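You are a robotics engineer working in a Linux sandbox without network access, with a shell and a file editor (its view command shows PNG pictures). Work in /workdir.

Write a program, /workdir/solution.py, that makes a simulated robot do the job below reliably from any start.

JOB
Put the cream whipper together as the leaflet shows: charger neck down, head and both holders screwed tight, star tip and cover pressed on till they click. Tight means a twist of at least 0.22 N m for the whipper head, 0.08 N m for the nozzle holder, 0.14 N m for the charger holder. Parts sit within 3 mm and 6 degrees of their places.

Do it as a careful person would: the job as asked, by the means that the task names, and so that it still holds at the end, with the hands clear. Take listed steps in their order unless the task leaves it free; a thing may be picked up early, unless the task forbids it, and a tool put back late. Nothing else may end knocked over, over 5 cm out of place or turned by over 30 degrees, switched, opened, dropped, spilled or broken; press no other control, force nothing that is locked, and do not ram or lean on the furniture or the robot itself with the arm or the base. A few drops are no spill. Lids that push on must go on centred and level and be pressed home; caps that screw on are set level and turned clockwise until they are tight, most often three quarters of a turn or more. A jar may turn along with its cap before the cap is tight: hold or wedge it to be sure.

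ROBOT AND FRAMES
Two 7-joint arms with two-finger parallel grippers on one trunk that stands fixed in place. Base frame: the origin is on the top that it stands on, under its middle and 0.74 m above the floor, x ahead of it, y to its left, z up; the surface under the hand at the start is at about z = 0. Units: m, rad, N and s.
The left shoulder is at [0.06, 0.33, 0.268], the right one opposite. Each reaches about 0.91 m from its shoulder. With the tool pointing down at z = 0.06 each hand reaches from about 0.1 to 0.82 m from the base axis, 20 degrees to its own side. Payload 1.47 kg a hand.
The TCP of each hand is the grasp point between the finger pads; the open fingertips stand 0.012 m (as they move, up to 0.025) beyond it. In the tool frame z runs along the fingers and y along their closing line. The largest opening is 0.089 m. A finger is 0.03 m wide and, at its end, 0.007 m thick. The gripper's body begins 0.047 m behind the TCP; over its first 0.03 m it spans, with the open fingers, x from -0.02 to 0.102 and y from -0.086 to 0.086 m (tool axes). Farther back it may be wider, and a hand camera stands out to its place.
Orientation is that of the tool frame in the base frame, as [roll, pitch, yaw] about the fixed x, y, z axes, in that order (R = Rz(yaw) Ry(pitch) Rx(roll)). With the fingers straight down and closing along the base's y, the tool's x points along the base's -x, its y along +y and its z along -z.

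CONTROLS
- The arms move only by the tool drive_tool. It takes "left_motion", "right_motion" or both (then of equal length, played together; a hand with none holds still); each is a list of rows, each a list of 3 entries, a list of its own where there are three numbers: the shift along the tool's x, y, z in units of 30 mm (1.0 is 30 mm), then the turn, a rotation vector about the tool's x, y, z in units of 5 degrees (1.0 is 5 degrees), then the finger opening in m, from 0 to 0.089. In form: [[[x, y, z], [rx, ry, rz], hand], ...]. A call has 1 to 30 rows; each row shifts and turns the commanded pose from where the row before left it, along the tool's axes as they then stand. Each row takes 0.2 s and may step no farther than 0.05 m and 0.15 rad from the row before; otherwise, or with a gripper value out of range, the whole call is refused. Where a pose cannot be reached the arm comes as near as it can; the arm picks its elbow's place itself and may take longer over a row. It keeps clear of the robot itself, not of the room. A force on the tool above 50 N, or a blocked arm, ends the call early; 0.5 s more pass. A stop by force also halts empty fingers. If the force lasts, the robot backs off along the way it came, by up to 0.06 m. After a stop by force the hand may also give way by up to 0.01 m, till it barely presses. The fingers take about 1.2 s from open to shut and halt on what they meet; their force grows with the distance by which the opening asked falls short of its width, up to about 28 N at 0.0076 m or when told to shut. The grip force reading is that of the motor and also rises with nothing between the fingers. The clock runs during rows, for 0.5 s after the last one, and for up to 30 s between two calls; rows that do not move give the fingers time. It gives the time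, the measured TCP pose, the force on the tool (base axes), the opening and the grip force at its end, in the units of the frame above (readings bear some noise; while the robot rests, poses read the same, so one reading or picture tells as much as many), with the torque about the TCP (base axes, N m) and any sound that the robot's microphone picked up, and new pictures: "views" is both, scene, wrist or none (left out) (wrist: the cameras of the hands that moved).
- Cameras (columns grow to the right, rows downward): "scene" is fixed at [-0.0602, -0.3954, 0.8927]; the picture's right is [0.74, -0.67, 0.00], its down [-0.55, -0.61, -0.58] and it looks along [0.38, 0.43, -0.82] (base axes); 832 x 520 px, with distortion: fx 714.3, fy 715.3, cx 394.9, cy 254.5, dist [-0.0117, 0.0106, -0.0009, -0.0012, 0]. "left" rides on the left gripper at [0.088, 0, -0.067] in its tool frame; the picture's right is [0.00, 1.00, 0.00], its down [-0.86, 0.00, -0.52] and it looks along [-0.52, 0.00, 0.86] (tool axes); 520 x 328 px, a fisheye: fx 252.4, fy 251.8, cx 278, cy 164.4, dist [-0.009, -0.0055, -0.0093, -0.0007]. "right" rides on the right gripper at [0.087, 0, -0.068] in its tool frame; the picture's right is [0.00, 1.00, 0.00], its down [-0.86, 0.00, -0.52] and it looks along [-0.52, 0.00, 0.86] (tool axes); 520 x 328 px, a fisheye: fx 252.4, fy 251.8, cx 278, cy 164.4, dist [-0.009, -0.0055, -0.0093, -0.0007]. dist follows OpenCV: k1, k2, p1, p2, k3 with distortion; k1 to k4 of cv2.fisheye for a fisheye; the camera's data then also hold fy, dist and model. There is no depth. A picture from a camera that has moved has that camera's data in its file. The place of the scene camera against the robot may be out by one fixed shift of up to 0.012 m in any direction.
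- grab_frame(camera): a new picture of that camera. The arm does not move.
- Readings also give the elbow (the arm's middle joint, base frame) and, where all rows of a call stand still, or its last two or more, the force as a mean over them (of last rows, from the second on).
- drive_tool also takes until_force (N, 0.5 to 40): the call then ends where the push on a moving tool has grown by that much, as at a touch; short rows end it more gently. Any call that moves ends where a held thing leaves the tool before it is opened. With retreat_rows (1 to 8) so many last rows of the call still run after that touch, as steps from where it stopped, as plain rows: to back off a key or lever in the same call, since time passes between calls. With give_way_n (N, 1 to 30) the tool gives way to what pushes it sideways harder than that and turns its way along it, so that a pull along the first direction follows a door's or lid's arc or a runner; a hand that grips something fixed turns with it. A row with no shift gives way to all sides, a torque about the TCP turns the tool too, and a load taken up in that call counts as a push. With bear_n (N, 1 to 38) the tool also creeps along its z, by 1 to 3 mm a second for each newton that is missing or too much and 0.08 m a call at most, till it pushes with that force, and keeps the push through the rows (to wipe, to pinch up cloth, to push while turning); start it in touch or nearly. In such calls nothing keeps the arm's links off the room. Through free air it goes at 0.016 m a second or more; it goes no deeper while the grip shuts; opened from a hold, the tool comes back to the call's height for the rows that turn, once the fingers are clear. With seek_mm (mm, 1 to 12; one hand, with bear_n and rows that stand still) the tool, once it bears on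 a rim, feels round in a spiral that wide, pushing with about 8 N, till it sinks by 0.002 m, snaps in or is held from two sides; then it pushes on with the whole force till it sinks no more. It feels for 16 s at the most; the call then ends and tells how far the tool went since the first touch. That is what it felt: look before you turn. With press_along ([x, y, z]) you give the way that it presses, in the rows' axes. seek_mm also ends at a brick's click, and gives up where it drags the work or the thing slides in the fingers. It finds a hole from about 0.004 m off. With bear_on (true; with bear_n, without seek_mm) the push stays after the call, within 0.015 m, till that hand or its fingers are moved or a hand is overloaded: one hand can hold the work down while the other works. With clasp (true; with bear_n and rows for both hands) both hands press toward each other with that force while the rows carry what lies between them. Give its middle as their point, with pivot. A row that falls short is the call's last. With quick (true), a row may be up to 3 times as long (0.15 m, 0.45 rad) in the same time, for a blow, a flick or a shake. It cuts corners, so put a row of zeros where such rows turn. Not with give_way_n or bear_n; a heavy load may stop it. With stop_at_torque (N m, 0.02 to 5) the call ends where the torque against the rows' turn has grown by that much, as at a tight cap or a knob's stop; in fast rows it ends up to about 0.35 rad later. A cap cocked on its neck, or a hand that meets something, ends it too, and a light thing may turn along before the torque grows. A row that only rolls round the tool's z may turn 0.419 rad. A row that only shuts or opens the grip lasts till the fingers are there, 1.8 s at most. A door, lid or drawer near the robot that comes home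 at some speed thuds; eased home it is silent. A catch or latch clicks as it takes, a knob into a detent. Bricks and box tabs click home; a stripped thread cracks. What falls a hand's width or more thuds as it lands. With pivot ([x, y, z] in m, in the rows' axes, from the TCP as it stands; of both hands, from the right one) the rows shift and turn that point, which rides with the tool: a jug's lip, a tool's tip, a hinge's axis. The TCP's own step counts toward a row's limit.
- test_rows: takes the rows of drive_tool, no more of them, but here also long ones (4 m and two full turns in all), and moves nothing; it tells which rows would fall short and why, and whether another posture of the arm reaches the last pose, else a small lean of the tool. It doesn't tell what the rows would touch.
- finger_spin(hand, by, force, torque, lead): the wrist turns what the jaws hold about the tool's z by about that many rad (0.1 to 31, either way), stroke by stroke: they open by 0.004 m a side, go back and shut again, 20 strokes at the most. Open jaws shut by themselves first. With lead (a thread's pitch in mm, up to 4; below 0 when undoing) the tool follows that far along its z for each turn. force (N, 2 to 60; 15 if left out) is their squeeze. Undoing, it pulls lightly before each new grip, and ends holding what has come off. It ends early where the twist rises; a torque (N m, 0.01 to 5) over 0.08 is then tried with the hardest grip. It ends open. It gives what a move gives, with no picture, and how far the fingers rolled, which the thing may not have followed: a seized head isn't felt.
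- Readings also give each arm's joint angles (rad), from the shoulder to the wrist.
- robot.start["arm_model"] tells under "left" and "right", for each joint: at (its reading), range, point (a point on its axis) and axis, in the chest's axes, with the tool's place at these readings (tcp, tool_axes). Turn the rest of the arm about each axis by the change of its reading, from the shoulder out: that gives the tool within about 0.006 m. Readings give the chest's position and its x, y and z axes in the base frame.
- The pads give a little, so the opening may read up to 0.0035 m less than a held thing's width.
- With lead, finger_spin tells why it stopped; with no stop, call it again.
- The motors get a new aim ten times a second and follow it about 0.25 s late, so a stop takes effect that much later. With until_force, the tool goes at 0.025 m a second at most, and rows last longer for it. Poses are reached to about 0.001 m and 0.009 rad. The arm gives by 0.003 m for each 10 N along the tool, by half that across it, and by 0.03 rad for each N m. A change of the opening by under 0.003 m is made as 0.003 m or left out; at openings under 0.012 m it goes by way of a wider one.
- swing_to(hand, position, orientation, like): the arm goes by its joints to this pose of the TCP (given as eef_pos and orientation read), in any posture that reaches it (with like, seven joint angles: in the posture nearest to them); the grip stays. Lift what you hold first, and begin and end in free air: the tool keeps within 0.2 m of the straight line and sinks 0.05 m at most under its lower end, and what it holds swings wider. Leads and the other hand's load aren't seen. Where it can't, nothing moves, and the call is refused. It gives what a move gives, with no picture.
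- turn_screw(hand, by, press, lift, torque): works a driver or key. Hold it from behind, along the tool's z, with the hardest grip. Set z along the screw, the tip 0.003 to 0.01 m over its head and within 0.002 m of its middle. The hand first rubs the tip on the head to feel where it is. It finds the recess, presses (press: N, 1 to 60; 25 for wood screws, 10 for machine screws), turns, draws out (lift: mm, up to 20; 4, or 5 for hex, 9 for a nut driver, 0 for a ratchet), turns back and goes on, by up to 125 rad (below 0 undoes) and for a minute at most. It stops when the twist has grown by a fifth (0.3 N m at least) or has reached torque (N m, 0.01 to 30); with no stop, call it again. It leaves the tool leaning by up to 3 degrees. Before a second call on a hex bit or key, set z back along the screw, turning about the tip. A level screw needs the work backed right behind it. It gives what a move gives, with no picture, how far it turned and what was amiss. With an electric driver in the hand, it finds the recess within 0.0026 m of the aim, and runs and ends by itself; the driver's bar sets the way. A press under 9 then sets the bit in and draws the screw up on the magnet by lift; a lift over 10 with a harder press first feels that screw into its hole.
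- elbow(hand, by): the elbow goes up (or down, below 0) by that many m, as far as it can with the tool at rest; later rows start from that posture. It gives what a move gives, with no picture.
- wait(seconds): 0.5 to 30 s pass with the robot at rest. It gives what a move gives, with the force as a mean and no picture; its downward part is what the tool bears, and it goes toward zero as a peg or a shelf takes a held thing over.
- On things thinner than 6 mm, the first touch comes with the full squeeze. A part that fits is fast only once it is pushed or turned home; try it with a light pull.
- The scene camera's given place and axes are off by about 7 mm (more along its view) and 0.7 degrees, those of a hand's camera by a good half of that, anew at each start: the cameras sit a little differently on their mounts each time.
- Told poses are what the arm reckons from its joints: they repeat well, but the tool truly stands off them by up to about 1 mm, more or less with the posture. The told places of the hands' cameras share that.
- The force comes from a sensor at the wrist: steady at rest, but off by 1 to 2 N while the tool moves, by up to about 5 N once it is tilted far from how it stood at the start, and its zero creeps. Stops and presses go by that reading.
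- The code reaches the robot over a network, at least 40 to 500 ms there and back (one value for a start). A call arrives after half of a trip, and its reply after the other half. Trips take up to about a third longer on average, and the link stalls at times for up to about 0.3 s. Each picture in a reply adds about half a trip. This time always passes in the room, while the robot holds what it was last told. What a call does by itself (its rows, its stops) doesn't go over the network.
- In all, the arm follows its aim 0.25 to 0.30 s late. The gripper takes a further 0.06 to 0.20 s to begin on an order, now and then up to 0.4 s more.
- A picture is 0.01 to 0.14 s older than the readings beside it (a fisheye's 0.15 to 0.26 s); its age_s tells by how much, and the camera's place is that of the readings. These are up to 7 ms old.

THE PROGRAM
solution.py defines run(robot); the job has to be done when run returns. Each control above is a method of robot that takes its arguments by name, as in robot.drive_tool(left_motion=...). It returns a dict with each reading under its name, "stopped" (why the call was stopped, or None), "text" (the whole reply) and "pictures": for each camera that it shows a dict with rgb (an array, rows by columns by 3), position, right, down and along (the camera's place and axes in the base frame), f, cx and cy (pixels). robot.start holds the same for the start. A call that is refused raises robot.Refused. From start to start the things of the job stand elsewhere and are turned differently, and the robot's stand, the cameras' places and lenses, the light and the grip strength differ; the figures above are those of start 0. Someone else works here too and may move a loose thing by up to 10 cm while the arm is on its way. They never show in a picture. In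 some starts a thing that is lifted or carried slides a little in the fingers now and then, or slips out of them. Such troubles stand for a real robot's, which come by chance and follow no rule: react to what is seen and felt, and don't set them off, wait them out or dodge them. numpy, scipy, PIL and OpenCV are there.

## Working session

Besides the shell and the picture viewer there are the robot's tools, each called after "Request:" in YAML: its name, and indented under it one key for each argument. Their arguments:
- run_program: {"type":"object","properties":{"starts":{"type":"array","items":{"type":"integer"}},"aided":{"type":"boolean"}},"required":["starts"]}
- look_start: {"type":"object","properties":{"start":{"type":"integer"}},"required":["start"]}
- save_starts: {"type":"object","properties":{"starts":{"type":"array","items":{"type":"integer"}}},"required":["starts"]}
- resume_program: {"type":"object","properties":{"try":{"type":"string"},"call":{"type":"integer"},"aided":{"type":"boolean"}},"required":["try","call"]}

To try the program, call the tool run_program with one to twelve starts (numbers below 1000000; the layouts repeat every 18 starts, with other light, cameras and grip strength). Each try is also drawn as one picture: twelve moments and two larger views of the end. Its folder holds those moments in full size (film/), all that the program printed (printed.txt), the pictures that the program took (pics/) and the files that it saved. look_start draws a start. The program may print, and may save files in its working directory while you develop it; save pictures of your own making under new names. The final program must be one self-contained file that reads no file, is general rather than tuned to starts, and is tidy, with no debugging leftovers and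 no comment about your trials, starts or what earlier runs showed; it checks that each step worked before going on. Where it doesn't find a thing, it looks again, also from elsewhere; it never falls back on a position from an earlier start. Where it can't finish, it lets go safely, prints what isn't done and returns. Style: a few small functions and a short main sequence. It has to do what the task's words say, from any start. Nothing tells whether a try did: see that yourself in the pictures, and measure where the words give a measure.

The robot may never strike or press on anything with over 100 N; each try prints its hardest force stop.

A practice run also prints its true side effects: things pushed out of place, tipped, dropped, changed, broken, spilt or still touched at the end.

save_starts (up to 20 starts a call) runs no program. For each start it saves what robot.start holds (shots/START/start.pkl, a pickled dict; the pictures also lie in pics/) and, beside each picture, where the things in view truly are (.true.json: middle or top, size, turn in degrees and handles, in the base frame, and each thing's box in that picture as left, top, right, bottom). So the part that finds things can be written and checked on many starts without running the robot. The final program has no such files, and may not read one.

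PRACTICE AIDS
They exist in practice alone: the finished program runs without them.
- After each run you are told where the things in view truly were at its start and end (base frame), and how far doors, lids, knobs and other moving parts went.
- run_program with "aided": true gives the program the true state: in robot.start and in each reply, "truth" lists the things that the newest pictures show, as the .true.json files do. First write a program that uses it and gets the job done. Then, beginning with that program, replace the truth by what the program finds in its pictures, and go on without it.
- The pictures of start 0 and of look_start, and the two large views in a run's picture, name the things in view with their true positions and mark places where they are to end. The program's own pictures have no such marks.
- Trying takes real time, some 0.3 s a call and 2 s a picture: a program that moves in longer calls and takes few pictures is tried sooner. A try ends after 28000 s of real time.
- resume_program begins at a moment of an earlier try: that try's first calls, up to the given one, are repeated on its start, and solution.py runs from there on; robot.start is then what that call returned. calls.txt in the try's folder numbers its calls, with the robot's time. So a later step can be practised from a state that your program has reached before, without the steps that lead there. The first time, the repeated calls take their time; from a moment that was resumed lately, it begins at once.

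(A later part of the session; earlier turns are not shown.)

```bash
cd /workdir; for s in 2 3 4 5 6 7 9 10 11 14; do echo "--- $s: $(tail -1 runs/047_start$s/log.txt)"; grep -E "TROUBLE|REFUSED|CAP|Error|Stopped|in hand moved|50 N|blocked" runs/047_start$s/log.txt | sed 's/\[ */[/g; s/  */ /g' | cut -c1-170; done; grep "===" runs/047_start2/log.txt
```

```text
--- 2: END #975 t1494 wall3518 cpu145 rss330
 in hand moved [4.1 -0.3 0.8] 4deg
 in hand moved [-3.9 -2.6 1.5] 1deg
 #458 TROUBLE the piston does not sit right <run>fit_part>put_on>check>
 #522 TROUBLE the right arm finds no free way <run>fit_part>screw_tight>bottle_held>park>park>go>
 #820 TROUBLE the star tip does not sit right <run>fit_part>put_on>check>
 in hand moved [0.6 -0.2 -0.2] 2deg
--- 3: END #985 t1598 wall4130 cpu133 rss297
 in hand moved [-6. -0.5 2.2] 3deg
 #349 524s w1078 bottle_held swing l p[418.3 309. 313.5] F[-0.9 -0.8 0.8] Mz0.150 o69.6 g0 j7 -2.24 the left forearm leant on something, up to 23 N / stops so far: 1 / st
 #349 TROUBLE stopped (left hand): the arm was blocked (forearm on something outside); the commanded pose is now the measured one <run>fit_part>screw_tight>bottle_held>go
Trouble with the head: stopped (left hand): the arm was blocked (forearm on something outside); the commanded pose is now the measured one.
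--- 4: END #289 t644 wall1211 cpu249 rss295
 #128 TROUBLE the right arm finds no free way <run>fit_part>put_on>fetch>pick>reach_for>go>
 #157 swing_to REFUSED it found no way there; nothing moved
 #157 TROUBLE the right arm refused: it found no way there; nothing moved <run>fit_part>put_on>fetch>pick>reach_for>go>swing>call>
 #187 swing_to REFUSED it found no way there; nothing moved
 #187 TROUBLE the right arm refused: it found no way there; nothing moved <run>fit_part>put_on>fetch>pick>reach_for>go>swing>call>
 #220 swing_to REFUSED it found no way there; nothing moved
 #220 TROUBLE the right arm refused: it found no way there; nothing moved <run>fit_part>put_on>fetch>pick>reach_for>go>swing>call>
 #256 swing_to REFUSED it found no way there; nothing moved
 #256 TROUBLE the right arm refused: it found no way there; nothing moved <run>fit_part>put_on>fetch>shift_aside>pick>reach_for>go>swing>call>
 #287 swing_to REFUSED it found no way there; nothing moved
 #287 TROUBLE the right arm refused: it found no way there; nothing moved <run>fit_part>put_on>fetch>shift_aside>pick>reach_for>go>swing>call>
 #287 TROUBLE the measuring tube could not be fitted <run>fit_part>
Stopped, since the measuring tube could not be fitted. Not fitted: measuring tube, gasket, head, piston, nozzle holder, charger, charger holder, star tip, cover.
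--- 5: END #1182 t1852 wall4262 cpu161 rss295
 in hand moved [-0.4 0.3 0.5] 2deg
 in hand moved [-5.8 2.9 2.1] 5deg
 in hand moved [0.4 -1.4 -3.1] 2deg
 in hand moved [0.7 0. -4. ] 1deg
 #907 swing_to REFUSED it found no way there; nothing moved
 #907 TROUBLE the left arm refused: it found no way there; nothing moved <run>fit_part>put_on>go>swing>call>
 #1061 TROUBLE the cover does not go down into its place <run>fit_part>put_on>
--- 6: END #1229 t2114 wall4722 cpu238 rss360
 #177 TROUBLE there is no place to put the gasket down <run>fit_part>put_on>fetch>unpeg>
 #199 TROUBLE there is no place to put the gasket down <run>fit_part>put_on>fetch>unpeg>
 in hand moved [-2.8 -2. 1.3] 1deg
 #516 TROUBLE the nozzle holder slipped out of the fingers <run>fit_part>put_on>line_up>
 #567 TROUBLE the right arm finds no free way <run>fit_part>put_on>fetch>locate>survey>go>
 #938 TROUBLE the star tip does not sit right <run>fit_part>put_on>check>
 #957 TROUBLE the left arm finds no free way <run>fit_part>put_on>fetch>locate>survey>go>
 #957 TROUBLE the left arm finds no free way <run>fit_part>put_on>fetch>locate>survey>go>
 #1076 TROUBLE the star tip does not sit right <run>fit_part>put_on>check>
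 #1077 swing_to REFUSED it found no way there; nothing moved
 #1077 TROUBLE the right arm refused: it found no way there; nothing moved <run>fit_part>take_stock>park>park>go>swing>call>
 #1077 TROUBLE the left arm finds no free way <run>fit_part>take_stock>park>park>park>go>
 #1185 TROUBLE the left arm finds no free way <run>fit_part>press_home>park>park>go>
--- 7: END #1222 t1999 wall4397 cpu190 rss309
 #138 TROUBLE stopped (right hand): the held thing left the tool; the commanded pose is now the measured one <run>fit_part>put_on>go>swing>
 #155 TROUBLE the left arm finds no free way <run>fit_part>put_on>fetch>locate>survey>go>
 #181 TROUBLE the right arm finds no free way <run>fit_part>put_on>fetch>locate>survey>go>
 in hand moved [-4.2 2. 1.6] 1deg
 #354 562s w1099 push drive l p[328.4 4.1 149.4] F[-1.2 0.8 2.2] Mz0.000 o36.0 g1 j7 1.15 stops so far: 1, the hardest at 50 N / stopped in row 1 (left hand): the force o
 #355 563s w1103 push drive l p[328.5 3.9 149.3] F[-1.8 1.3 4.6] Mz0.010 o36.4 g2 j7 1.15 stops so far: 1, the hardest at 50 N
 #356 564s w1108 push drive l p[328.6 3.8 149.3] F[-2.4 2. 6.7] Mz0.010 o36.4 g1 j7 1.15 stops so far: 1, the hardest at 50 N
 #357 565s w1114 push drive l p[328.7 3.6 149. ] F[-3. 2.7 10.4] Mz0.010 o36.4 g1 j7 1.15 stops so far: 1, the hardest at 50 N
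 #358 566s w1121 push drive l p[328.6 3.6 149. ] F[-3. 2.7 11.9] Mz0.040 o36.4 g2 j7 1.15 stops so far: 1, the hardest at 50 N
 #359 566s w1127 push drive l p[328.7 3.5 149. ] F[-3.4 3.2 13.7] Mz0.020 o36.8 g2 j7 1.15 stops so far: 1, the hardest at 50 N
 #360 567s w1133 push drive l p[328.7 3.5 148.9] F[-3.2 3.3 16.8] Mz0.030 o36.8 g3 j7 1.15 stops so far: 1, the hardest at 50 N
 #361 569s w1144 push drive l p[327.6 5.1 149.9] F[-0.4 0.3 0. ] Mz0.000 o36.0 g0 j7 1.14 stops so far: 1, the hardest at 50 N / stopped in row 5 (left hand): the held th
 #362 570s w1145 press_home drive l p[327.6 5. 180.3] F[-0.5 0.2 0. ] Mz0.000 o36.0 g0 j7 1.13 stops so far: 1, the hardest at 50 N
 #363 572s w1146 look_round drive l p[327.6 5. 180. ] F[-0.5 0.3 0. ] Mz0.000 o88.8 g0 j7 1.13 stops so far: 1, the hardest at 50 N
 #364 574s w1147 look_round swing l p[373.1 36.9 210.5] F[-0.9 0.6 -0.1] Mz0.060 o88.8 g0 j7 1.05 stops so far: 1, the hardest at 50 N
 #365 575s w1148 look wait r {'seconds': 0.5} p[220.7 -520. 350.1] F[0.4 0.6 0.8] Mz0.000 o88.8 g0 j7 -2.02 stops so far: 1, the hardest at 50 N
 #367 577s w1151 look_round swing l p[352.8 -45.3 210.5] F[-0.5 0.4 0.1] Mz-0.010 o88.8 g0 j7 -0.08 stops so far: 1, the hardest at 50 N
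 #368 579s w1152 look wait r {'seconds': 0.5} p[220.7 -520. 350.1] F[0.1 0.5 0.9] Mz-0.010 o88.8 g0 j7 -2.02 stops so far: 1, the hardest at 50 N
 #370 581s w1154 look_round swing l p[317.7 -32. 216.7] F[-0.4 0.3 0.2] Mz-0.020 o88.8 g0 j7 -0.71 stops so far: 1, the hardest at 50 N
 #371 582s w1156 look_round swing l p[276. -10.8 210.7] F[0. 0.3 0.2] Mz-0.020 o88.8 g0 j7 -1.35 stops so far: 1, the hardest at 50 N
 #372 584s w1157 look wait r {'seconds': 0.5} p[220.7 -520.1 350.1] F[0.2 0.5 0.8] Mz0.000 o88.8 g0 j7 -2.02 stops so far: 1, the hardest at 50 N
 #374 587s w1161 look_round swing l p[362.3 236. 134. ] F[-0.5 0.4 0.1] Mz0.000 o88.8 g0 j7 -0.68 stops so far: 1, the hardest at 50 N
 #375 588s w1162 look wait r {'seconds': 0.5} p[220.7 -520.1 350.1] F[0.3 0.5 0.7] Mz0.000 o88.8 g0 j7 -2.02 stops so far: 1, the hardest at 50 N
 #377 592s w1166 look_round swing l p[371.4 262.2 133.9] F[-0.7 0.3 0.2] Mz0.000 o88.8 g0 j7 0.95 stops so far: 1, the hardest at 50 N
 #378 593s w1168 look wait r {'seconds': 0.5} p[220.7 -520. 350.1] F[0.5 0.6 0.9] Mz0.000 o88.8 g0 j7 -2.02 stops so far: 1, the hardest at 50 N
 #380 596s w1171 look_round swing l p[354.8 255.2 135.2] F[-0.4 0.3 0.2] Mz0.000 o88.8 g0 j7 -0.75 stops so far: 1, the hardest at 50 N
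 #381 599s w1174 look_round swing l p[337.6 250.7 133.7] F[-0.8 0.3 0.2] Mz0.000 o88.8 g0 j7 -2.44 stops so far: 1, the hardest at 50 N
 #382 600s w1175 look wait r {'seconds': 0.5} p[220.7 -520. 350.1] F[0.5 0.6 1.1] Mz-0.010 o88.8 g0 j7 -2.02 stops so far: 1, the hardest at 50 N
 #384 603s w1179 reach_for drive l p[337.6 250.6 133.7] F[-0.5 0.3 0.2] Mz0.000 o72.8 g0 j7 -2.44 stops so far: 1, the hardest at 50 N
 #385 606s w1181 reach_for swing l p[344.5 248.3 127.1] F[-0.7 0.3 0.1] Mz-0.010 o72.8 g0 j7 -0.79 stops so far: 1, the hardest at 50 N
 #386 609s w1184 reach_for swing l p[351.7 246.3 120.1] F[-0.5 0.4 0.2] Mz-0.010 o72.8 g0 j7 0.87 stops so far: 1, the hardest at 50 N
 #387 612s w1186 reach_for swing l p[358.4 244.1 112.8] F[-0.7 0.3 0.1] Mz-0.010 o72.8 g0 j7 2.52 stops so far: 1, the hardest at 50 N
 #388 612s w1187 reach_for drive l p[359.4 245.1 97.5] F[-0.7 0.3 0.2] Mz0.000 o72.8 g0 j7 2.51 stops so far: 1, the hardest at 50 N
 #389 614s w1188 look wait r {'seconds': 0.5} p[220.7 -520. 350.1] F[0.5 0.4 0.8] Mz0.000 o88.8 g0 j7 -2.02 stops so far: 1, the hardest at 50 N
 #391 615s w1190 reach_for drive l p[360.1 244.2 97.6] F[-0.7 0.3 0.3] Mz0.000 o72.8 g0 j7 2.50 stops so far: 1, the hardest at 50 N
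 #392 618s w1193 reach_for drive l {'until_force': 5} p[359.1 244.2 46.5] F[-0.7 0.4 0.2] Mz0.000 o72.8 g0 j7 2.49 stops so far: 1, the hardest at 50 N
 #393 619s w1195 pick drive l p[359.4 244.2 46.8] F[-0.3 0.5 0.3] Mz0.010 o57.6 g27 j7 2.49 stops so far: 1, the hardest at 50 N
 #394 621s w1198 pick drive l p[358.6 244.3 59. ] F[-0.7 0.3 -1.7] Mz-0.010 o57.6 g27 j7 2.50 stops so far: 1, the hardest at 50 N
 #395 622s w1201 pick drive l p[357.9 244.8 131.6] F[-0.3 0.5 -1.4] Mz-0.010 o57.6 g27 j7 2.52 stops so far: 1, the hardest at 50 N
 #396 623s w1203 put_on swing l p[357.9 245.3 170.8] F[-0.7 0.4 -1.8] Mz0.000 o57.6 g28 j7 2.52 stops so far: 1, the hardest at 50 N
 #397 625s w1209 put_on swing l p[329.9 5. 190.2] F[-0.7 0.4 -1.4] Mz-0.010 o57.6 g26 j7 1.65 stops so far: 1, the hardest at 50 N
 #398 628s w1216 watch swing r p[301.7 -331. 271.4] F[0.4 0.7 1.4] Mz0.050 o88.8 g0 j7 -1.76 stops so far: 1, the hardest at 50 N
 #399 630s w1220 watch swing r p[316.3 -170.3 221.5] F[0.4 0.8 0.9] Mz0.060 o88.8 g0 j7 -1.51 stops so far: 1, the hardest at 50 N
 #400 631s w1224 watch swing r p[313.5 -70.8 153.4] F[0.5 1.3 1.2] Mz0.050 o88.8 g0 j7 -1.27 stops so far: 1, the hardest at 50 N
 #401 632s w1226 look wait r {'seconds': 0.5} p[313.6 -71. 153.5] F[0.5 1. 1.3] Mz0.040 o88.8 g0 j7 -1.27 stops so far: 1, the hardest at 50 N
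 #403 634s w1229 look wait r {'seconds': 0.5} p[313.6 -71.1 153.5] F[0.6 1. 1.1] Mz0.060 o88.8 g0 j7 -1.27 stops so far: 1, the hardest at 50 N
 #405 637s w1237 line_up drive l p[330. 6. 176.5] F[-0.6 0.4 -1.2] Mz0.000 o57.6 g27 j7 1.64 stops so far: 1, the hardest at 50 N
 #406 638s w1239 look wait r {'seconds': 0.5} p[313.6 -71.1 153.5] F[0.3 0.9 1.3] Mz0.020 o88.8 g0 j7 -1.27 stops so far: 1, the hardest at 50 N
 #408 640s w1242 look wait r {'seconds': 0.5} p[313.6 -71.1 153.5] F[0.5 1. 1.3] Mz0.050 o88.8 g0 j7 -1.27 stops so far: 1, the hardest at 50 N
 #411 647s w1262 release drive l p[330.2 4.7 151.4] F[-0.7 0.3 0.1] Mz0.000 o66.0 g0 j7 1.65 stops so far: 1, the hardest at 50 N
 #412 648s w1263 release drive l p[330.5 4.9 201.5] F[-0.7 0.3 -0.1] Mz-0.010 o66.0 g0 j7 1.64 stops so far: 1, the hardest at 50 N
 #413 650s w1264 look wait r {'seconds': 0.5} p[313.6 -71.1 153.5] F[0.5 1.2 1. ] Mz0.050 o88.8 g0 j7 -1.27 stops so far: 1, the hardest at 50 N
 #415 651s w1266 look wait r {'seconds': 0.5} p[313.6 -71.1 153.5] F[0.6 1. 1.3] Mz0.060 o88.8 g0 j7 -1.27 stops so far: 1, the hardest at 50 N
 #417 653s w1269 bottle_held drive l p[330.3 5.2 211.5] F[-0.6 0.3 -0.1] Mz0.000 o66.0 g0 j7 1.64 stops so far: 1, the hardest at 50 N
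 #418 656s w1272 bottle_held swing l p[397.1 307.8 311.4] F[-0.7 0.3 0.1] Mz-0.020 o66.0 g0 j7 -0.20 stops so far: 1, the hardest at 50 N
 #419 659s w1275 bottle_held swing l p[219.7 520. 350.3] F[-0.6 0.2 -0.1] Mz-0.010 o66.0 g0 j7 -2.02 stops so far: 1, the hardest at 50 N
 #420 660s w1276 bottle_held drive r p[312.9 -70.9 174.7] F[0.5 1. 1.2] Mz0.050 o88.8 g0 j7 -1.20 stops so far: 1, the hardest at 50 N
 #421 662s w1278 bottle_held swing r p[316.3 -171.5 232.8] F[0.1 0.6 1.3] Mz0.010 o88.8 g0 j7 -1.48 stops so far: 1, the hardest at 50 N
 #422 664s w1280 bottle_held swing r p[301.1 -332. 275.3] F[0.1 1. 0.9] Mz0.050 o88.8 g0 j7 -1.75 stops so far: 1, the hardest at 50 N
 #423 666s w1281 bottle_held swing r p[219.2 -520.3 350.2] F[0.3 0.6 1.6] Mz0.000 o88.8 g0 j7 -2.03 stops so far: 1, the hardest at 50 N
 #424 667s w1282 bottle_held drive l p[220.1 519.8 350.2] F[-0.4 0.3 -0.1] Mz-0.010 o70.0 g0 j7 -2.02 stops so far: 1, the hardest at 50 N
 #425 669s w1284 bottle_held swing l p[352.3 426.8 313.2] F[-0.7 0.5 0. ] Mz0.010 o70.0 g0 j7 -2.17 stops so far: 1, the hardest at 50 N
 #426 670s w1286 bottle_held swing l p[427.1 271.3 244.2] F[-0.9 0.5 0.4] Mz0.100 o70.0 g0 j7 -2.29 stops so far: 1, the hardest at 50 N
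 #427 672s w1287 bottle_held swing l p[340.3 76.7 81.2] F[-0.7 0.6 0.4] Mz0.100 o70.0 g0 j7 -2.42 stops so far: 1, the hardest at 50 N
 #428 673s w1288 look wait r {'seconds': 0.5} p[219.7 -519.6 349.8] F[0.7 0.6 0.8] Mz-0.010 o88.8 g0 j7 -2.03 stops so far: 1, the hardest at 50 N
 #430 674s w1290 bottle_held drive l p[340.5 78.3 81.1] F[-0.6 0.5 0.3] Mz0.080 o70.0 g0 j7 -2.41 stops so far: 1, the hardest at 50 N
 #431 678s w1293 bottle_held drive l {'until_force': 5} p[331.4 19.1 82.1] F[-0.5 0.7 0.3] Mz0.070 o70.0 g0 j7 -2.44 stops so far: 1, the hardest at 50 N
 #432 680s w1300 bottle_held drive l p[331.8 19.1 82.1] F[-0.4 0.5 0.3] Mz0.120 o51.6 g28 j7 -2.43 stops so far: 1, the hardest at 50 N
 #433 681s w1306 come_over drive r p[219.9 -519.5 349.8] F[0.8 0.7 1. ] Mz0.000 o74.8 g0 j7 -2.03 stops so far: 1, the hardest at 50 N
 #434 684s w1317 come_over swing r p[401.3 -305.3 308.2] F[0.6 0.7 0.8] Mz-0.010 o74.8 g0 j7 -1.25 stops so far: 1, the hardest at 50 N
 #435 686s w1325 come_over swing r p[329.7 3.4 199.8] F[0.5 0.9 1.1] Mz-0.010 o74.8 g0 j7 -0.47 stops so far: 1, the hardest at 50 N
 #436 687s w1329 look wait r {'seconds': 0.5} p[329.7 3.1 199.6] F[0.8 0.8 1. ] Mz0.000 o74.8 g0 j7 -0.47 stops so far: 1, the hardest at 50 N
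 #438 691s w1345 screw_tight drive r {'until_force': 5} p[332.4 5.1 152.7] F[0.6 0.6 0.9] Mz0.000 o74.8 g0 j7 -0.45 stops so far: 1, the hardest at 50 N
 #439 693s w1355 screw_tight drive r p[331. 5.3 152.9] F[-0.8 3.2 1.1] Mz0.010 o58.0 g27 j7 -0.45 stops so far: 1, the hardest at 50 N
 #440 694s w1363 screw_tight drive r p[332.4 5.3 152.8] F[0.7 0.8 0.8] Mz0.000 o75.6 g0 j7 -0.43 stops so far: 1, the hardest at 50 N
 #441 697s w1373 wind_back drive r p[331.9 5.3 180.4] F[0.3 1.1 0.7] Mz0.000 o75.6 g0 j7 -2.61 stops so far: 1, the hardest at 50 N
 #442 699s w1381 wind_back drive r {'until_force': 5} p[332.3 5.7 152.9] F[0.8 0.9 0.9] Mz0.000 o75.6 g0 j7 -2.60 stops so far: 1, the hardest at 50 N
 #443 701s w1394 stroke drive r p[332.3 5. 153. ] F[1.6 1.4 1. ] Mz-0.010 o57.2 g28 j7 -2.60 stops so far: 1, the hardest at 50 N
 #444 705s w1418 wind_on drive r {'bear_n': 3, 'stop_at_torque': np.float64(0.15000000000000002)} p[331.7 6.2 151.2] F[-1.2 3.2 3.1] Mz0.030 o57.2 g28 j7 2.60 stops so fa
 #445 706s w1425 stroke drive r p[332.5 5.3 150.2] F[0.9 1. 0.8] Mz0.010 o75.6 g0 j7 2.59 stops so far: 1, the hardest at 50 N
 #446 709s w1440 wind_back drive r p[332.4 5.2 178.6] F[0.9 0.9 1.1] Mz0.000 o75.6 g0 j7 -1.56 stops so far: 1, the hardest at 50 N
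 #447 711s w1447 wind_back drive r {'until_force': 5} p[332.2 5. 150.4] F[0.6 0.6 1. ] Mz0.010 o75.6 g0 j7 -1.55 stops so far: 1, the hardest at 50 N
< truncated lines 133-702 >
...h drive l p[324.3 20.3 245.3] F[-4.1 3.1 36.6] Mz-0.030 o0.0 g22 j7 0.93 stops so far: 1, the hardest at 50 N
 #1124 1840s w4156 push drive l p[324.2 20.4 245.2] F[-3.9 3.2 39.6] Mz-0.020 o0.0 g22 j7 0.93 stops so far: 1, the hardest at 50 N
 #1125 1844s w4171 push drive l p[320.2 24.9 246. ] F[-0.3 0.5 0.3] Mz-0.020 o0.0 g20 j7 0.93 heard: snap / stops so far: 1, the hardest at 50 N
 #1126 1845s w4173 press_home drive l p[320.4 24.7 276.8] F[-0.6 0.5 0.2] Mz-0.020 o0.0 g20 j7 0.93 stops so far: 1, the hardest at 50 N
 #1127 1847s w4175 look_round drive l p[320.4 24.7 276.6] F[-0.6 0.5 0.3] Mz-0.020 o88.4 g0 j7 0.93 stops so far: 1, the hardest at 50 N
 #1128 1849s w4176 look_round swing l p[367. 56.4 290.1] F[-0.7 0.5 0.4] Mz0.040 o88.4 g0 j7 1.11 stops so far: 1, the hardest at 50 N
 #1129 1850s w4177 look wait r {'seconds': 0.5} p[220.3 -519.4 349.9] F[0.4 0.1 1.4] Mz-0.020 o26.8 g0 j7 -2.02 stops so far: 1, the hardest at 50 N
 #1131 1852s w4180 look_round swing l p[347.1 -26.5 290.1] F[-0.7 0.5 0.4] Mz-0.040 o88.4 g0 j7 -0.10 stops so far: 1, the hardest at 50 N
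 #1132 1854s w4181 look wait r {'seconds': 0.5} p[220.2 -519.5 349.9] F[0.6 0.1 1.5] Mz-0.010 o26.8 g0 j7 -2.02 stops so far: 1, the hardest at 50 N
 #1134 1856s w4184 look_round swing l p[307.3 -14. 299.4] F[-0.4 0.6 0.4] Mz-0.040 o88.4 g0 j7 -0.80 stops so far: 1, the hardest at 50 N
 #1135 1857s w4186 look_round swing l p[269.8 8.4 290. ] F[0.1 0.4 0.6] Mz-0.040 o88.4 g0 j7 -1.51 stops so far: 1, the hardest at 50 N
 #1136 1858s w4187 look wait r {'seconds': 0.5} p[220.3 -519.4 349.9] F[0.3 0.1 1.3] Mz-0.020 o26.8 g0 j7 -2.02 stops so far: 1, the hardest at 50 N
 #1138 1862s w4191 look_round swing l p[373.7 307.4 346.2] F[-0.3 0.5 0.4] Mz-0.040 o88.4 g0 j7 -1.76 stops so far: 1, the hardest at 50 N
 #1139 1863s w4192 look_round swing l p[219.7 518.7 350. ] F[-0.7 0.6 0.3] Mz-0.030 o88.4 g0 j7 -2.02 stops so far: 1, the hardest at 50 N
 #1140 1866s w4194 look_round drive r p[219.9 -519.8 349.7] F[0.4 0.4 1.7] Mz-0.020 o88.8 g0 j7 -2.02 stops so far: 1, the hardest at 50 N
 #1141 1868s w4197 look_round swing r p[336.8 -313.8 243.6] F[0.5 0.2 1.5] Mz-0.020 o88.8 g0 j7 -1.67 stops so far: 1, the hardest at 50 N
 #1142 1869s w4198 look_round swing r p[247.5 -143.7 117.5] F[0.4 0. 1.5] Mz-0.020 o88.8 g0 j7 -1.31 stops so far: 1, the hardest at 50 N
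 #1143 1870s w4199 look wait r {'seconds': 0.5} p[247.8 -143.9 117.7] F[0.3 0.1 1.5] Mz-0.020 o88.8 g0 j7 -1.32 stops so far: 1, the hardest at 50 N
 #1145 1873s w4202 look_round swing r p[258. -152. 117.8] F[0.3 0.6 1.6] Mz-0.020 o88.8 g0 j7 0.02 stops so far: 1, the hardest at 50 N
 #1146 1876s w4204 look_round swing r p[269. -160.1 117.9] F[0.3 0.3 1.6] Mz-0.020 o88.8 g0 j7 1.33 stops so far: 1, the hardest at 50 N
 #1147 1877s w4205 look wait r {'seconds': 0.5} p[268.9 -160. 117.9] F[0.4 0.2 1.7] Mz-0.020 o88.8 g0 j7 1.33 stops so far: 1, the hardest at 50 N
 #1149 1880s w4208 look_round swing r p[254.6 -150.9 146.1] F[0.2 0.2 1.5] Mz-0.030 o88.8 g0 j7 0.26 stops so far: 1, the hardest at 50 N
 #1150 1881s w4209 look wait r {'seconds': 0.5} p[254.6 -151. 146.2] F[0.2 -0.1 1.5] Mz-0.030 o88.8 g0 j7 0.26 stops so far: 1, the hardest at 50 N
 #1152 1885s w4214 reach_for swing r p[329.3 -330.2 261.1] F[0.4 0.3 1.6] Mz-0.010 o88.8 g0 j7 -0.89 stops so far: 1, the hardest at 50 N
 #1153 1887s w4216 reach_for swing r p[219.5 -520.1 349.9] F[0.4 0.1 1.4] Mz-0.020 o88.8 g0 j7 -2.02 stops so far: 1, the hardest at 50 N
 #1154 1889s w4218 reach_for drive l p[220.4 520.2 350. ] F[-0.4 0.3 0.3] Mz-0.020 o36.4 g0 j7 -2.02 stops so far: 1, the hardest at 50 N
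 #1155 1891s w4220 reach_for swing l p[220. 520. 389.7] F[-0.7 0.4 0.2] Mz-0.030 o36.4 g0 j7 -2.03 stops so far: 1, the hardest at 50 N
 #1156 1894s w4222 reach_for swing l p[457.1 234.5 313.2] F[-0.6 0.4 0.2] Mz-0.030 o36.4 g0 j7 -0.84 stops so far: 1, the hardest at 50 N
 #1157 1896s w4225 reach_for swing l p[258.3 -155. 119.5] F[-0.7 0.3 0.1] Mz-0.020 o36.4 g0 j7 0.36 stops so far: 1, the hardest at 50 N
 #1158 1897s w4226 reach_for drive l p[259.3 -154.9 68. ] F[-0.6 0. 0.5] Mz-0.020 o36.4 g0 j7 0.36 stops so far: 1, the hardest at 50 N
 #1159 1898s w4227 look wait r {'seconds': 0.5} p[220.3 -519.6 349.6] F[0.3 0.4 1.4] Mz-0.020 o88.8 g0 j7 -2.02 stops so far: 1, the hardest at 50 N
 #1161 1900s w4229 reach_for drive l p[256.9 -156.1 67.3] F[-0.5 0.4 0.3] Mz-0.020 o36.4 g0 j7 0.38 stops so far: 1, the hardest at 50 N
 #1162 1902s w4231 reach_for drive l {'until_force': 5} p[256.7 -156. 38.8] F[-0.6 0.1 0.2] Mz-0.020 o36.4 g0 j7 0.40 stops so far: 1, the hardest at 50 N
 #1163 1904s w4233 pick drive l p[256.6 -155.9 38.9] F[-0.6 0.2 0.2] Mz-0.020 o20.4 g28 j7 0.40 stops so far: 1, the hardest at 50 N
 #1164 1905s w4235 pick drive l p[256. -155.7 50.8] F[-0.5 0.3 -0.1] Mz-0.030 o20.4 g28 j7 0.40 stops so far: 1, the hardest at 50 N
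 #1165 1906s w4237 pick drive l p[256.2 -155.1 124.7] F[-0.6 0.5 0. ] Mz-0.020 o20.4 g28 j7 0.37 stops so far: 1, the hardest at 50 N
 #1166 1908s w4241 put_on swing l p[256.4 -155.2 214.5] F[-0.6 0.5 0. ] Mz-0.030 o20.4 g28 j7 0.35 stops so far: 1, the hardest at 50 N
 #1167 1911s w4245 put_on swing l p[267.3 -26.4 246.3] F[-1.2 0.4 0.3] Mz0.080 o20.4 g28 j7 -0.92 stops so far: 1, the hardest at 50 N
 #1168 1913s w4249 put_on swing l p[327.6 43.1 379.5] F[-0.9 0.7 0.3] Mz0.090 o20.4 g28 j7 -2.18 stops so far: 1, the hardest at 50 N
 #1169 1914s w4251 put_on swing l p[327.8 43.9 259.1] F[-0.4 0.6 0.8] Mz0.050 o20.4 g28 j7 -2.56 stops so far: 1, the hardest at 50 N
 #1170 1916s w4254 watch swing r p[398.9 -303.6 353.8] F[0.4 1. 1.2] Mz-0.100 o88.8 g0 j7 -2.24 stops so far: 1, the hardest at 50 N
 #1171 1919s w4257 watch swing r p[301.3 5.3 340.6] F[0.5 1.1 1.5] Mz-0.110 o88.8 g0 j7 -2.49 stops so far: 1, the hardest at 50 N
 #1172 1920s w4259 watch swing r p[301.2 5.3 300.1] F[0.7 1.2 1.4] Mz-0.100 o88.8 g0 j7 -2.43 stops so far: 1, the hardest at 50 N
 #1173 1921s w4261 look wait r {'seconds': 0.5} p[301.1 5.5 300.7] F[0.5 1.2 1.2] Mz-0.110 o88.8 g0 j7 -2.43 stops so far: 1, the hardest at 50 N
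 #1175 1922s w4264 look wait r {'seconds': 0.5} p[301.1 5.5 300.7] F[0.5 1.1 1.2] Mz-0.100 o88.8 g0 j7 -2.43 stops so far: 1, the hardest at 50 N
 #1177 1925s w4269 line_up drive l p[326.3 43.4 243.3] F[-0.4 0.6 0.6] Mz0.060 o20.4 g28 j7 -2.61 stops so far: 1, the hardest at 50 N
 #1178 1926s w4271 look wait r {'seconds': 0.5} p[301.1 5.5 300.7] F[0.8 1.1 1.4] Mz-0.080 o88.8 g0 j7 -2.43 stops so far: 1, the hardest at 50 N
 #1180 1928s w4274 look wait r {'seconds': 0.5} p[301.1 5.5 300.7] F[0.7 1.3 1.5] Mz-0.110 o88.8 g0 j7 -2.43 stops so far: 1, the hardest at 50 N
 #1182 1930s w4279 line_up drive l p[326.9 43.9 243.2] F[-0.3 0.6 0.7] Mz0.050 o20.4 g28 j7 -2.61 stops so far: 1, the hardest at 50 N
 #1183 1931s w4280 look wait r {'seconds': 0.5} p[301.1 5.5 300.7] F[0.6 1.2 1.6] Mz-0.100 o88.8 g0 j7 -2.43 stops so far: 1, the hardest at 50 N
 #1185 1933s w4283 look wait r {'seconds': 0.5} p[301.1 5.5 300.7] F[0.6 1.3 1.3] Mz-0.120 o88.8 g0 j7 -2.43 stops so far: 1, the hardest at 50 N
 #1188 1941s w4303 push drive l p[327.5 43.7 213.5] F[-0.6 0.8 3.3] Mz0.040 o20.4 g28 j7 -2.70 stops so far: 1, the hardest at 50 N
 #1189 1942s w4307 push drive l p[327.7 43.4 213.2] F[-1.6 1.3 7.7] Mz0.020 o20.4 g28 j7 -2.71 stops so far: 1, the hardest at 50 N
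 #1190 1942s w4311 push drive l p[327.6 43.7 213.3] F[-1. 0.7 9.5] Mz0.030 o20.4 g27 j7 -2.71 stops so far: 1, the hardest at 50 N
 #1191 1943s w4314 push drive l p[327.8 43.7 213. ] F[-1.5 1. 12.3] Mz0.050 o20.4 g28 j7 -2.72 stops so far: 1, the hardest at 50 N
 #1192 1944s w4318 push drive l p[327.3 44. 211.8] F[-3. 2.8 16. ] Mz-0.010 o20.4 g28 j7 -2.72 heard: snap / stops so far: 1, the hardest at 50 N
 #1193 1946s w4325 push drive l p[326.6 43.8 214.8] F[-0.4 0.3 -5.6] Mz0.040 o20.4 g28 j7 -2.69 stops so far: 1, the hardest at 50 N
 #1194 1949s w4334 release drive l p[326.8 44. 214.5] F[-1.1 1.1 0.8] Mz0.050 o28.4 g0 j7 -2.69 stops so far: 1, the hardest at 50 N
 #1195 1950s w4338 release drive l p[326.6 44.2 266.5] F[-0.3 0.5 0.5] Mz0.020 o28.4 g0 j7 -2.53 stops so far: 1, the hardest at 50 N
 #1196 1951s w4341 look wait r {'seconds': 0.5} p[301.1 5.5 300.7] F[0.9 1.3 1.3] Mz-0.090 o88.8 g0 j7 -2.43 stops so far: 1, the hardest at 50 N
 #1198 1952s w4342 look wait r {'seconds': 0.5} p[301.1 5.5 300.7] F[0.7 1.3 1.3] Mz-0.110 o88.8 g0 j7 -2.43 stops so far: 1, the hardest at 50 N
 #1199 TROUBLE the cover does not sit right <run>fit_part>put_on>check>
 #1200 1955s w4346 take_stock swing r p[300.8 5.2 339.6] F[0.4 1.1 1.3] Mz-0.120 o88.8 g0 j7 -2.48 stops so far: 1, the hardest at 50 N
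 #1201 1956s w4347 take_stock swing r p[399.4 -306.6 353.5] F[0.6 1. 1.2] Mz-0.110 o88.8 g0 j7 -2.26 stops so far: 1, the hardest at 50 N
 #1202 1958s w4348 take_stock swing r p[219.5 -520.3 349.9] F[0.6 0.4 1.6] Mz-0.030 o88.8 g0 j7 -2.02 stops so far: 1, the hardest at 50 N
 #1203 1960s w4350 take_stock swing l p[310.2 152.7 285.1] F[-0.6 0.2 0.3] Mz0.060 o28.4 g0 j7 -2.37 stops so far: 1, the hardest at 50 N
 #1204 1961s w4351 take_stock swing l p[295.5 322. 294.7] F[-0.6 0.3 0.2] Mz0.030 o28.4 g0 j7 -2.19 stops so far: 1, the hardest at 50 N
 #1205 1963s w4352 take_stock swing l p[220.1 520.2 350.2] F[-0.1 0.1 0. ] Mz-0.020 o28.4 g0 j7 -2.05 stops so far: 1, the hardest at 50 N
 #1206 1965s w4354 look_round drive l p[220. 520. 350.2] F[-0.4 0.1 0.2] Mz-0.020 o88.8 g0 j7 -2.05 stops so far: 1, the hardest at 50 N
 #1207 1966s w4355 look_round swing l p[385.2 309.6 338.2] F[-0.5 0.5 0.1] Mz-0.050 o88.8 g0 j7 -1.75 stops so far: 1, the hardest at 50 N
 #1208 1969s w4357 look_round swing l p[284.7 -2.2 269.2] F[-0.2 0.2 0.5] Mz-0.030 o88.8 g0 j7 -1.48 stops so far: 1, the hardest at 50 N
 #1209 1970s w4359 look_round swing l p[284.1 -3.2 230. ] F[-0.2 0.3 0.4] Mz-0.040 o88.8 g0 j7 -1.42 stops so far: 1, the hardest at 50 N
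 #1210 1972s w4360 look wait r {'seconds': 0.5} p[219.6 -520.1 349.4] F[0.3 0.3 1.5] Mz-0.020 o88.8 g0 j7 -2.02 stops so far: 1, the hardest at 50 N
 #1212 1973s w4362 look_round swing l p[264.1 -10.3 315.8] F[0. 0.3 0.2] Mz-0.040 o88.8 g0 j7 -1.50 stops so far: 1, the hardest at 50 N
 #1213 1976s w4364 look_round swing l p[320. 9.6 263.3] F[-0.4 0.5 0.2] Mz-0.010 o88.8 g0 j7 -0.35 stops so far: 1, the hardest at 50 N
 #1214 1978s w4366 look_round swing l p[390.4 28.2 229.6] F[-0.7 0.2 0.2] Mz0.010 o88.8 g0 j7 0.82 stops so far: 1, the hardest at 50 N
 #1215 1979s w4367 look wait r {'seconds': 0.5} p[219.6 -520.2 349.4] F[0.7 0.4 1.3] Mz-0.020 o88.8 g0 j7 -2.02 stops so far: 1, the hardest at 50 N
 #1217 1981s w4371 look_round swing l p[362. -36.7 229.9] F[-0.6 0.8 0.4] Mz-0.020 o88.8 g0 j7 -0.10 stops so far: 1, the hardest at 50 N
 #1218 1982s w4372 look wait r {'seconds': 0.5} p[219.6 -520.1 349.4] F[0.4 0.3 1.4] Mz-0.030 o88.8 g0 j7 -2.02 stops so far: 1, the hardest at 50 N
 #1220 1995s w4393 clear_hands swing l p[439.9 198.9 326.7] F[-0.7 0.4 -0.1] Mz-0.030 o88.8 g0 j7 -0.74 stops so far: 1, the hardest at 50 N
 #1221 1997s w4396 clear_hands swing l p[365.4 413.7 370. ] F[-0.6 0.5 0.1] Mz-0.020 o88.8 g0 j7 -1.39 stops so far: 1, the hardest at 50 N
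 #1222 1999s w4397 clear_hands swing l p[220.2 520.1 349.9] F[-0.3 0.3 0.1] Mz-0.020 o88.8 g0 j7 -2.02 stops so far: 1, the hardest at 50 N
--- 9: END #1145 t1790 wall4065 cpu234 rss300
 in hand moved [1.4 3.3 1.1] 2deg
 #177 TROUBLE there is no place to put the gasket down <run>fit_part>put_on>fetch>unpeg>
 in hand moved [-2.8 0.4 2.2] 0deg
 #494 TROUBLE the piston does not sit right <run>fit_part>put_on>check>
 #942 swing_to REFUSED it found no way there; nothing moved
 #942 TROUBLE the left arm refused: it found no way there; nothing moved <run>fit_part>put_on>fetch>pick>reach_for>go>swing>call>
 #980 swing_to REFUSED it found no way there; nothing moved
 #980 TROUBLE the left arm refused: it found no way there; nothing moved <run>fit_part>put_on>fetch>pick>reach_for>go>swing>call>
 #1017 swing_to REFUSED it found no way there; nothing moved
 #1017 TROUBLE the left arm refused: it found no way there; nothing moved <run>fit_part>put_on>fetch>pick>reach_for>go>swing>call>
 #1054 swing_to REFUSED it found no way there; nothing moved
 #1054 TROUBLE the left arm refused: it found no way there; nothing moved <run>fit_part>put_on>fetch>pick>reach_for>go>swing>call>
 #1093 swing_to REFUSED it found no way there; nothing moved
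 #1093 TROUBLE the left arm refused: it found no way there; nothing moved <run>fit_part>put_on>fetch>pick>reach_for>go>swing>call>
 #1138 TROUBLE the right arm finds no free way <run>fit_part>put_on>go>
 #1138 TROUBLE the cover could not be fitted <run>fit_part>
Stopped, since the cover could not be fitted. Not fitted: cover.
--- 10: END #1088 t1641 wall3967 cpu151 rss363
 #477 swing_to REFUSED it found no way there; nothing moved
 #477 TROUBLE the right arm refused: it found no way there; nothing moved <run>fit_part>put_on>go>swing>call>
 in hand moved [3.1 -0.9 -3.5] 0deg
 in hand moved [-2.2 1.2 3.5] 0deg
 #868 TROUBLE the star tip does not sit right <run>fit_part>put_on>check>
 #1083 TROUBLE the right arm finds no free way <run>clear_hands>park>go>
--- 11: END #1096 t1912 wall4261 cpu167 rss395
 in hand moved [-2.2 -1.2 1.3] 4deg
 #253 TROUBLE the hand did not get to the gasket <run>fit_part>press_home>descend>
 #625 TROUBLE the charger slipped out of the fingers <run>fit_part>put_on>line_up>
 #625 TROUBLE the right arm finds no free way <run>fit_part>take_stock>park>park>go>
 in hand moved [1.3 -0.1 1.8] 2deg
 in hand moved [-1.2 -0.8 -0.3] 2deg
--- 14: END #1243 t2089 wall4514 cpu230 rss305
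 #149 TROUBLE the measuring tube slipped out of the fingers <run>fit_part>put_on>line_up>
 in hand moved [-3.3 0.8 -0.4] 1deg
 in hand moved [-1. 0.7 -3.6] 1deg
 #301 swing_to REFUSED it found no way there; nothing moved
 #301 TROUBLE the left arm refused: it found no way there; nothing moved <run>fit_part>screw_tight>come_over>go>swing>call>
 #333 TROUBLE the left arm finds no free way <run>fit_part>screw_tight>come_over>go>
 #364 TROUBLE the left arm finds no free way <run>fit_part>screw_tight>come_over>go>
 #395 TROUBLE the left arm finds no free way <run>fit_part>screw_tight>come_over>go>
 #426 TROUBLE the left arm finds no free way <run>fit_part>screw_tight>come_over>go>
 in hand moved [-0.2 -1.7 3.4] 0deg
 in hand moved [-2.2 -0.9 3.2] 0deg
 #944 TROUBLE the star tip does not sit right <run>fit_part>put_on>check>
 #1150 TROUBLE the cover cannot be lined up <run>fit_part>put_on>line_up>
 #1220 TROUBLE the cover does not sit right <run>fit_part>put_on>check>
=== sleeve #67 t117 wall334
=== measuring tube #113 t180 wall469
=== gasket #164 t260 wall630
=== head #287 t424 wall945
=== piston #404 t616 wall1513
=== nozzle holder #476 t724 wall1662
=== charger #593 t925 wall2198
=== charger holder #640 t997 wall2303
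=== star tip #767 t1196 wall2886
=== cover #875 t1353 wall3222
```

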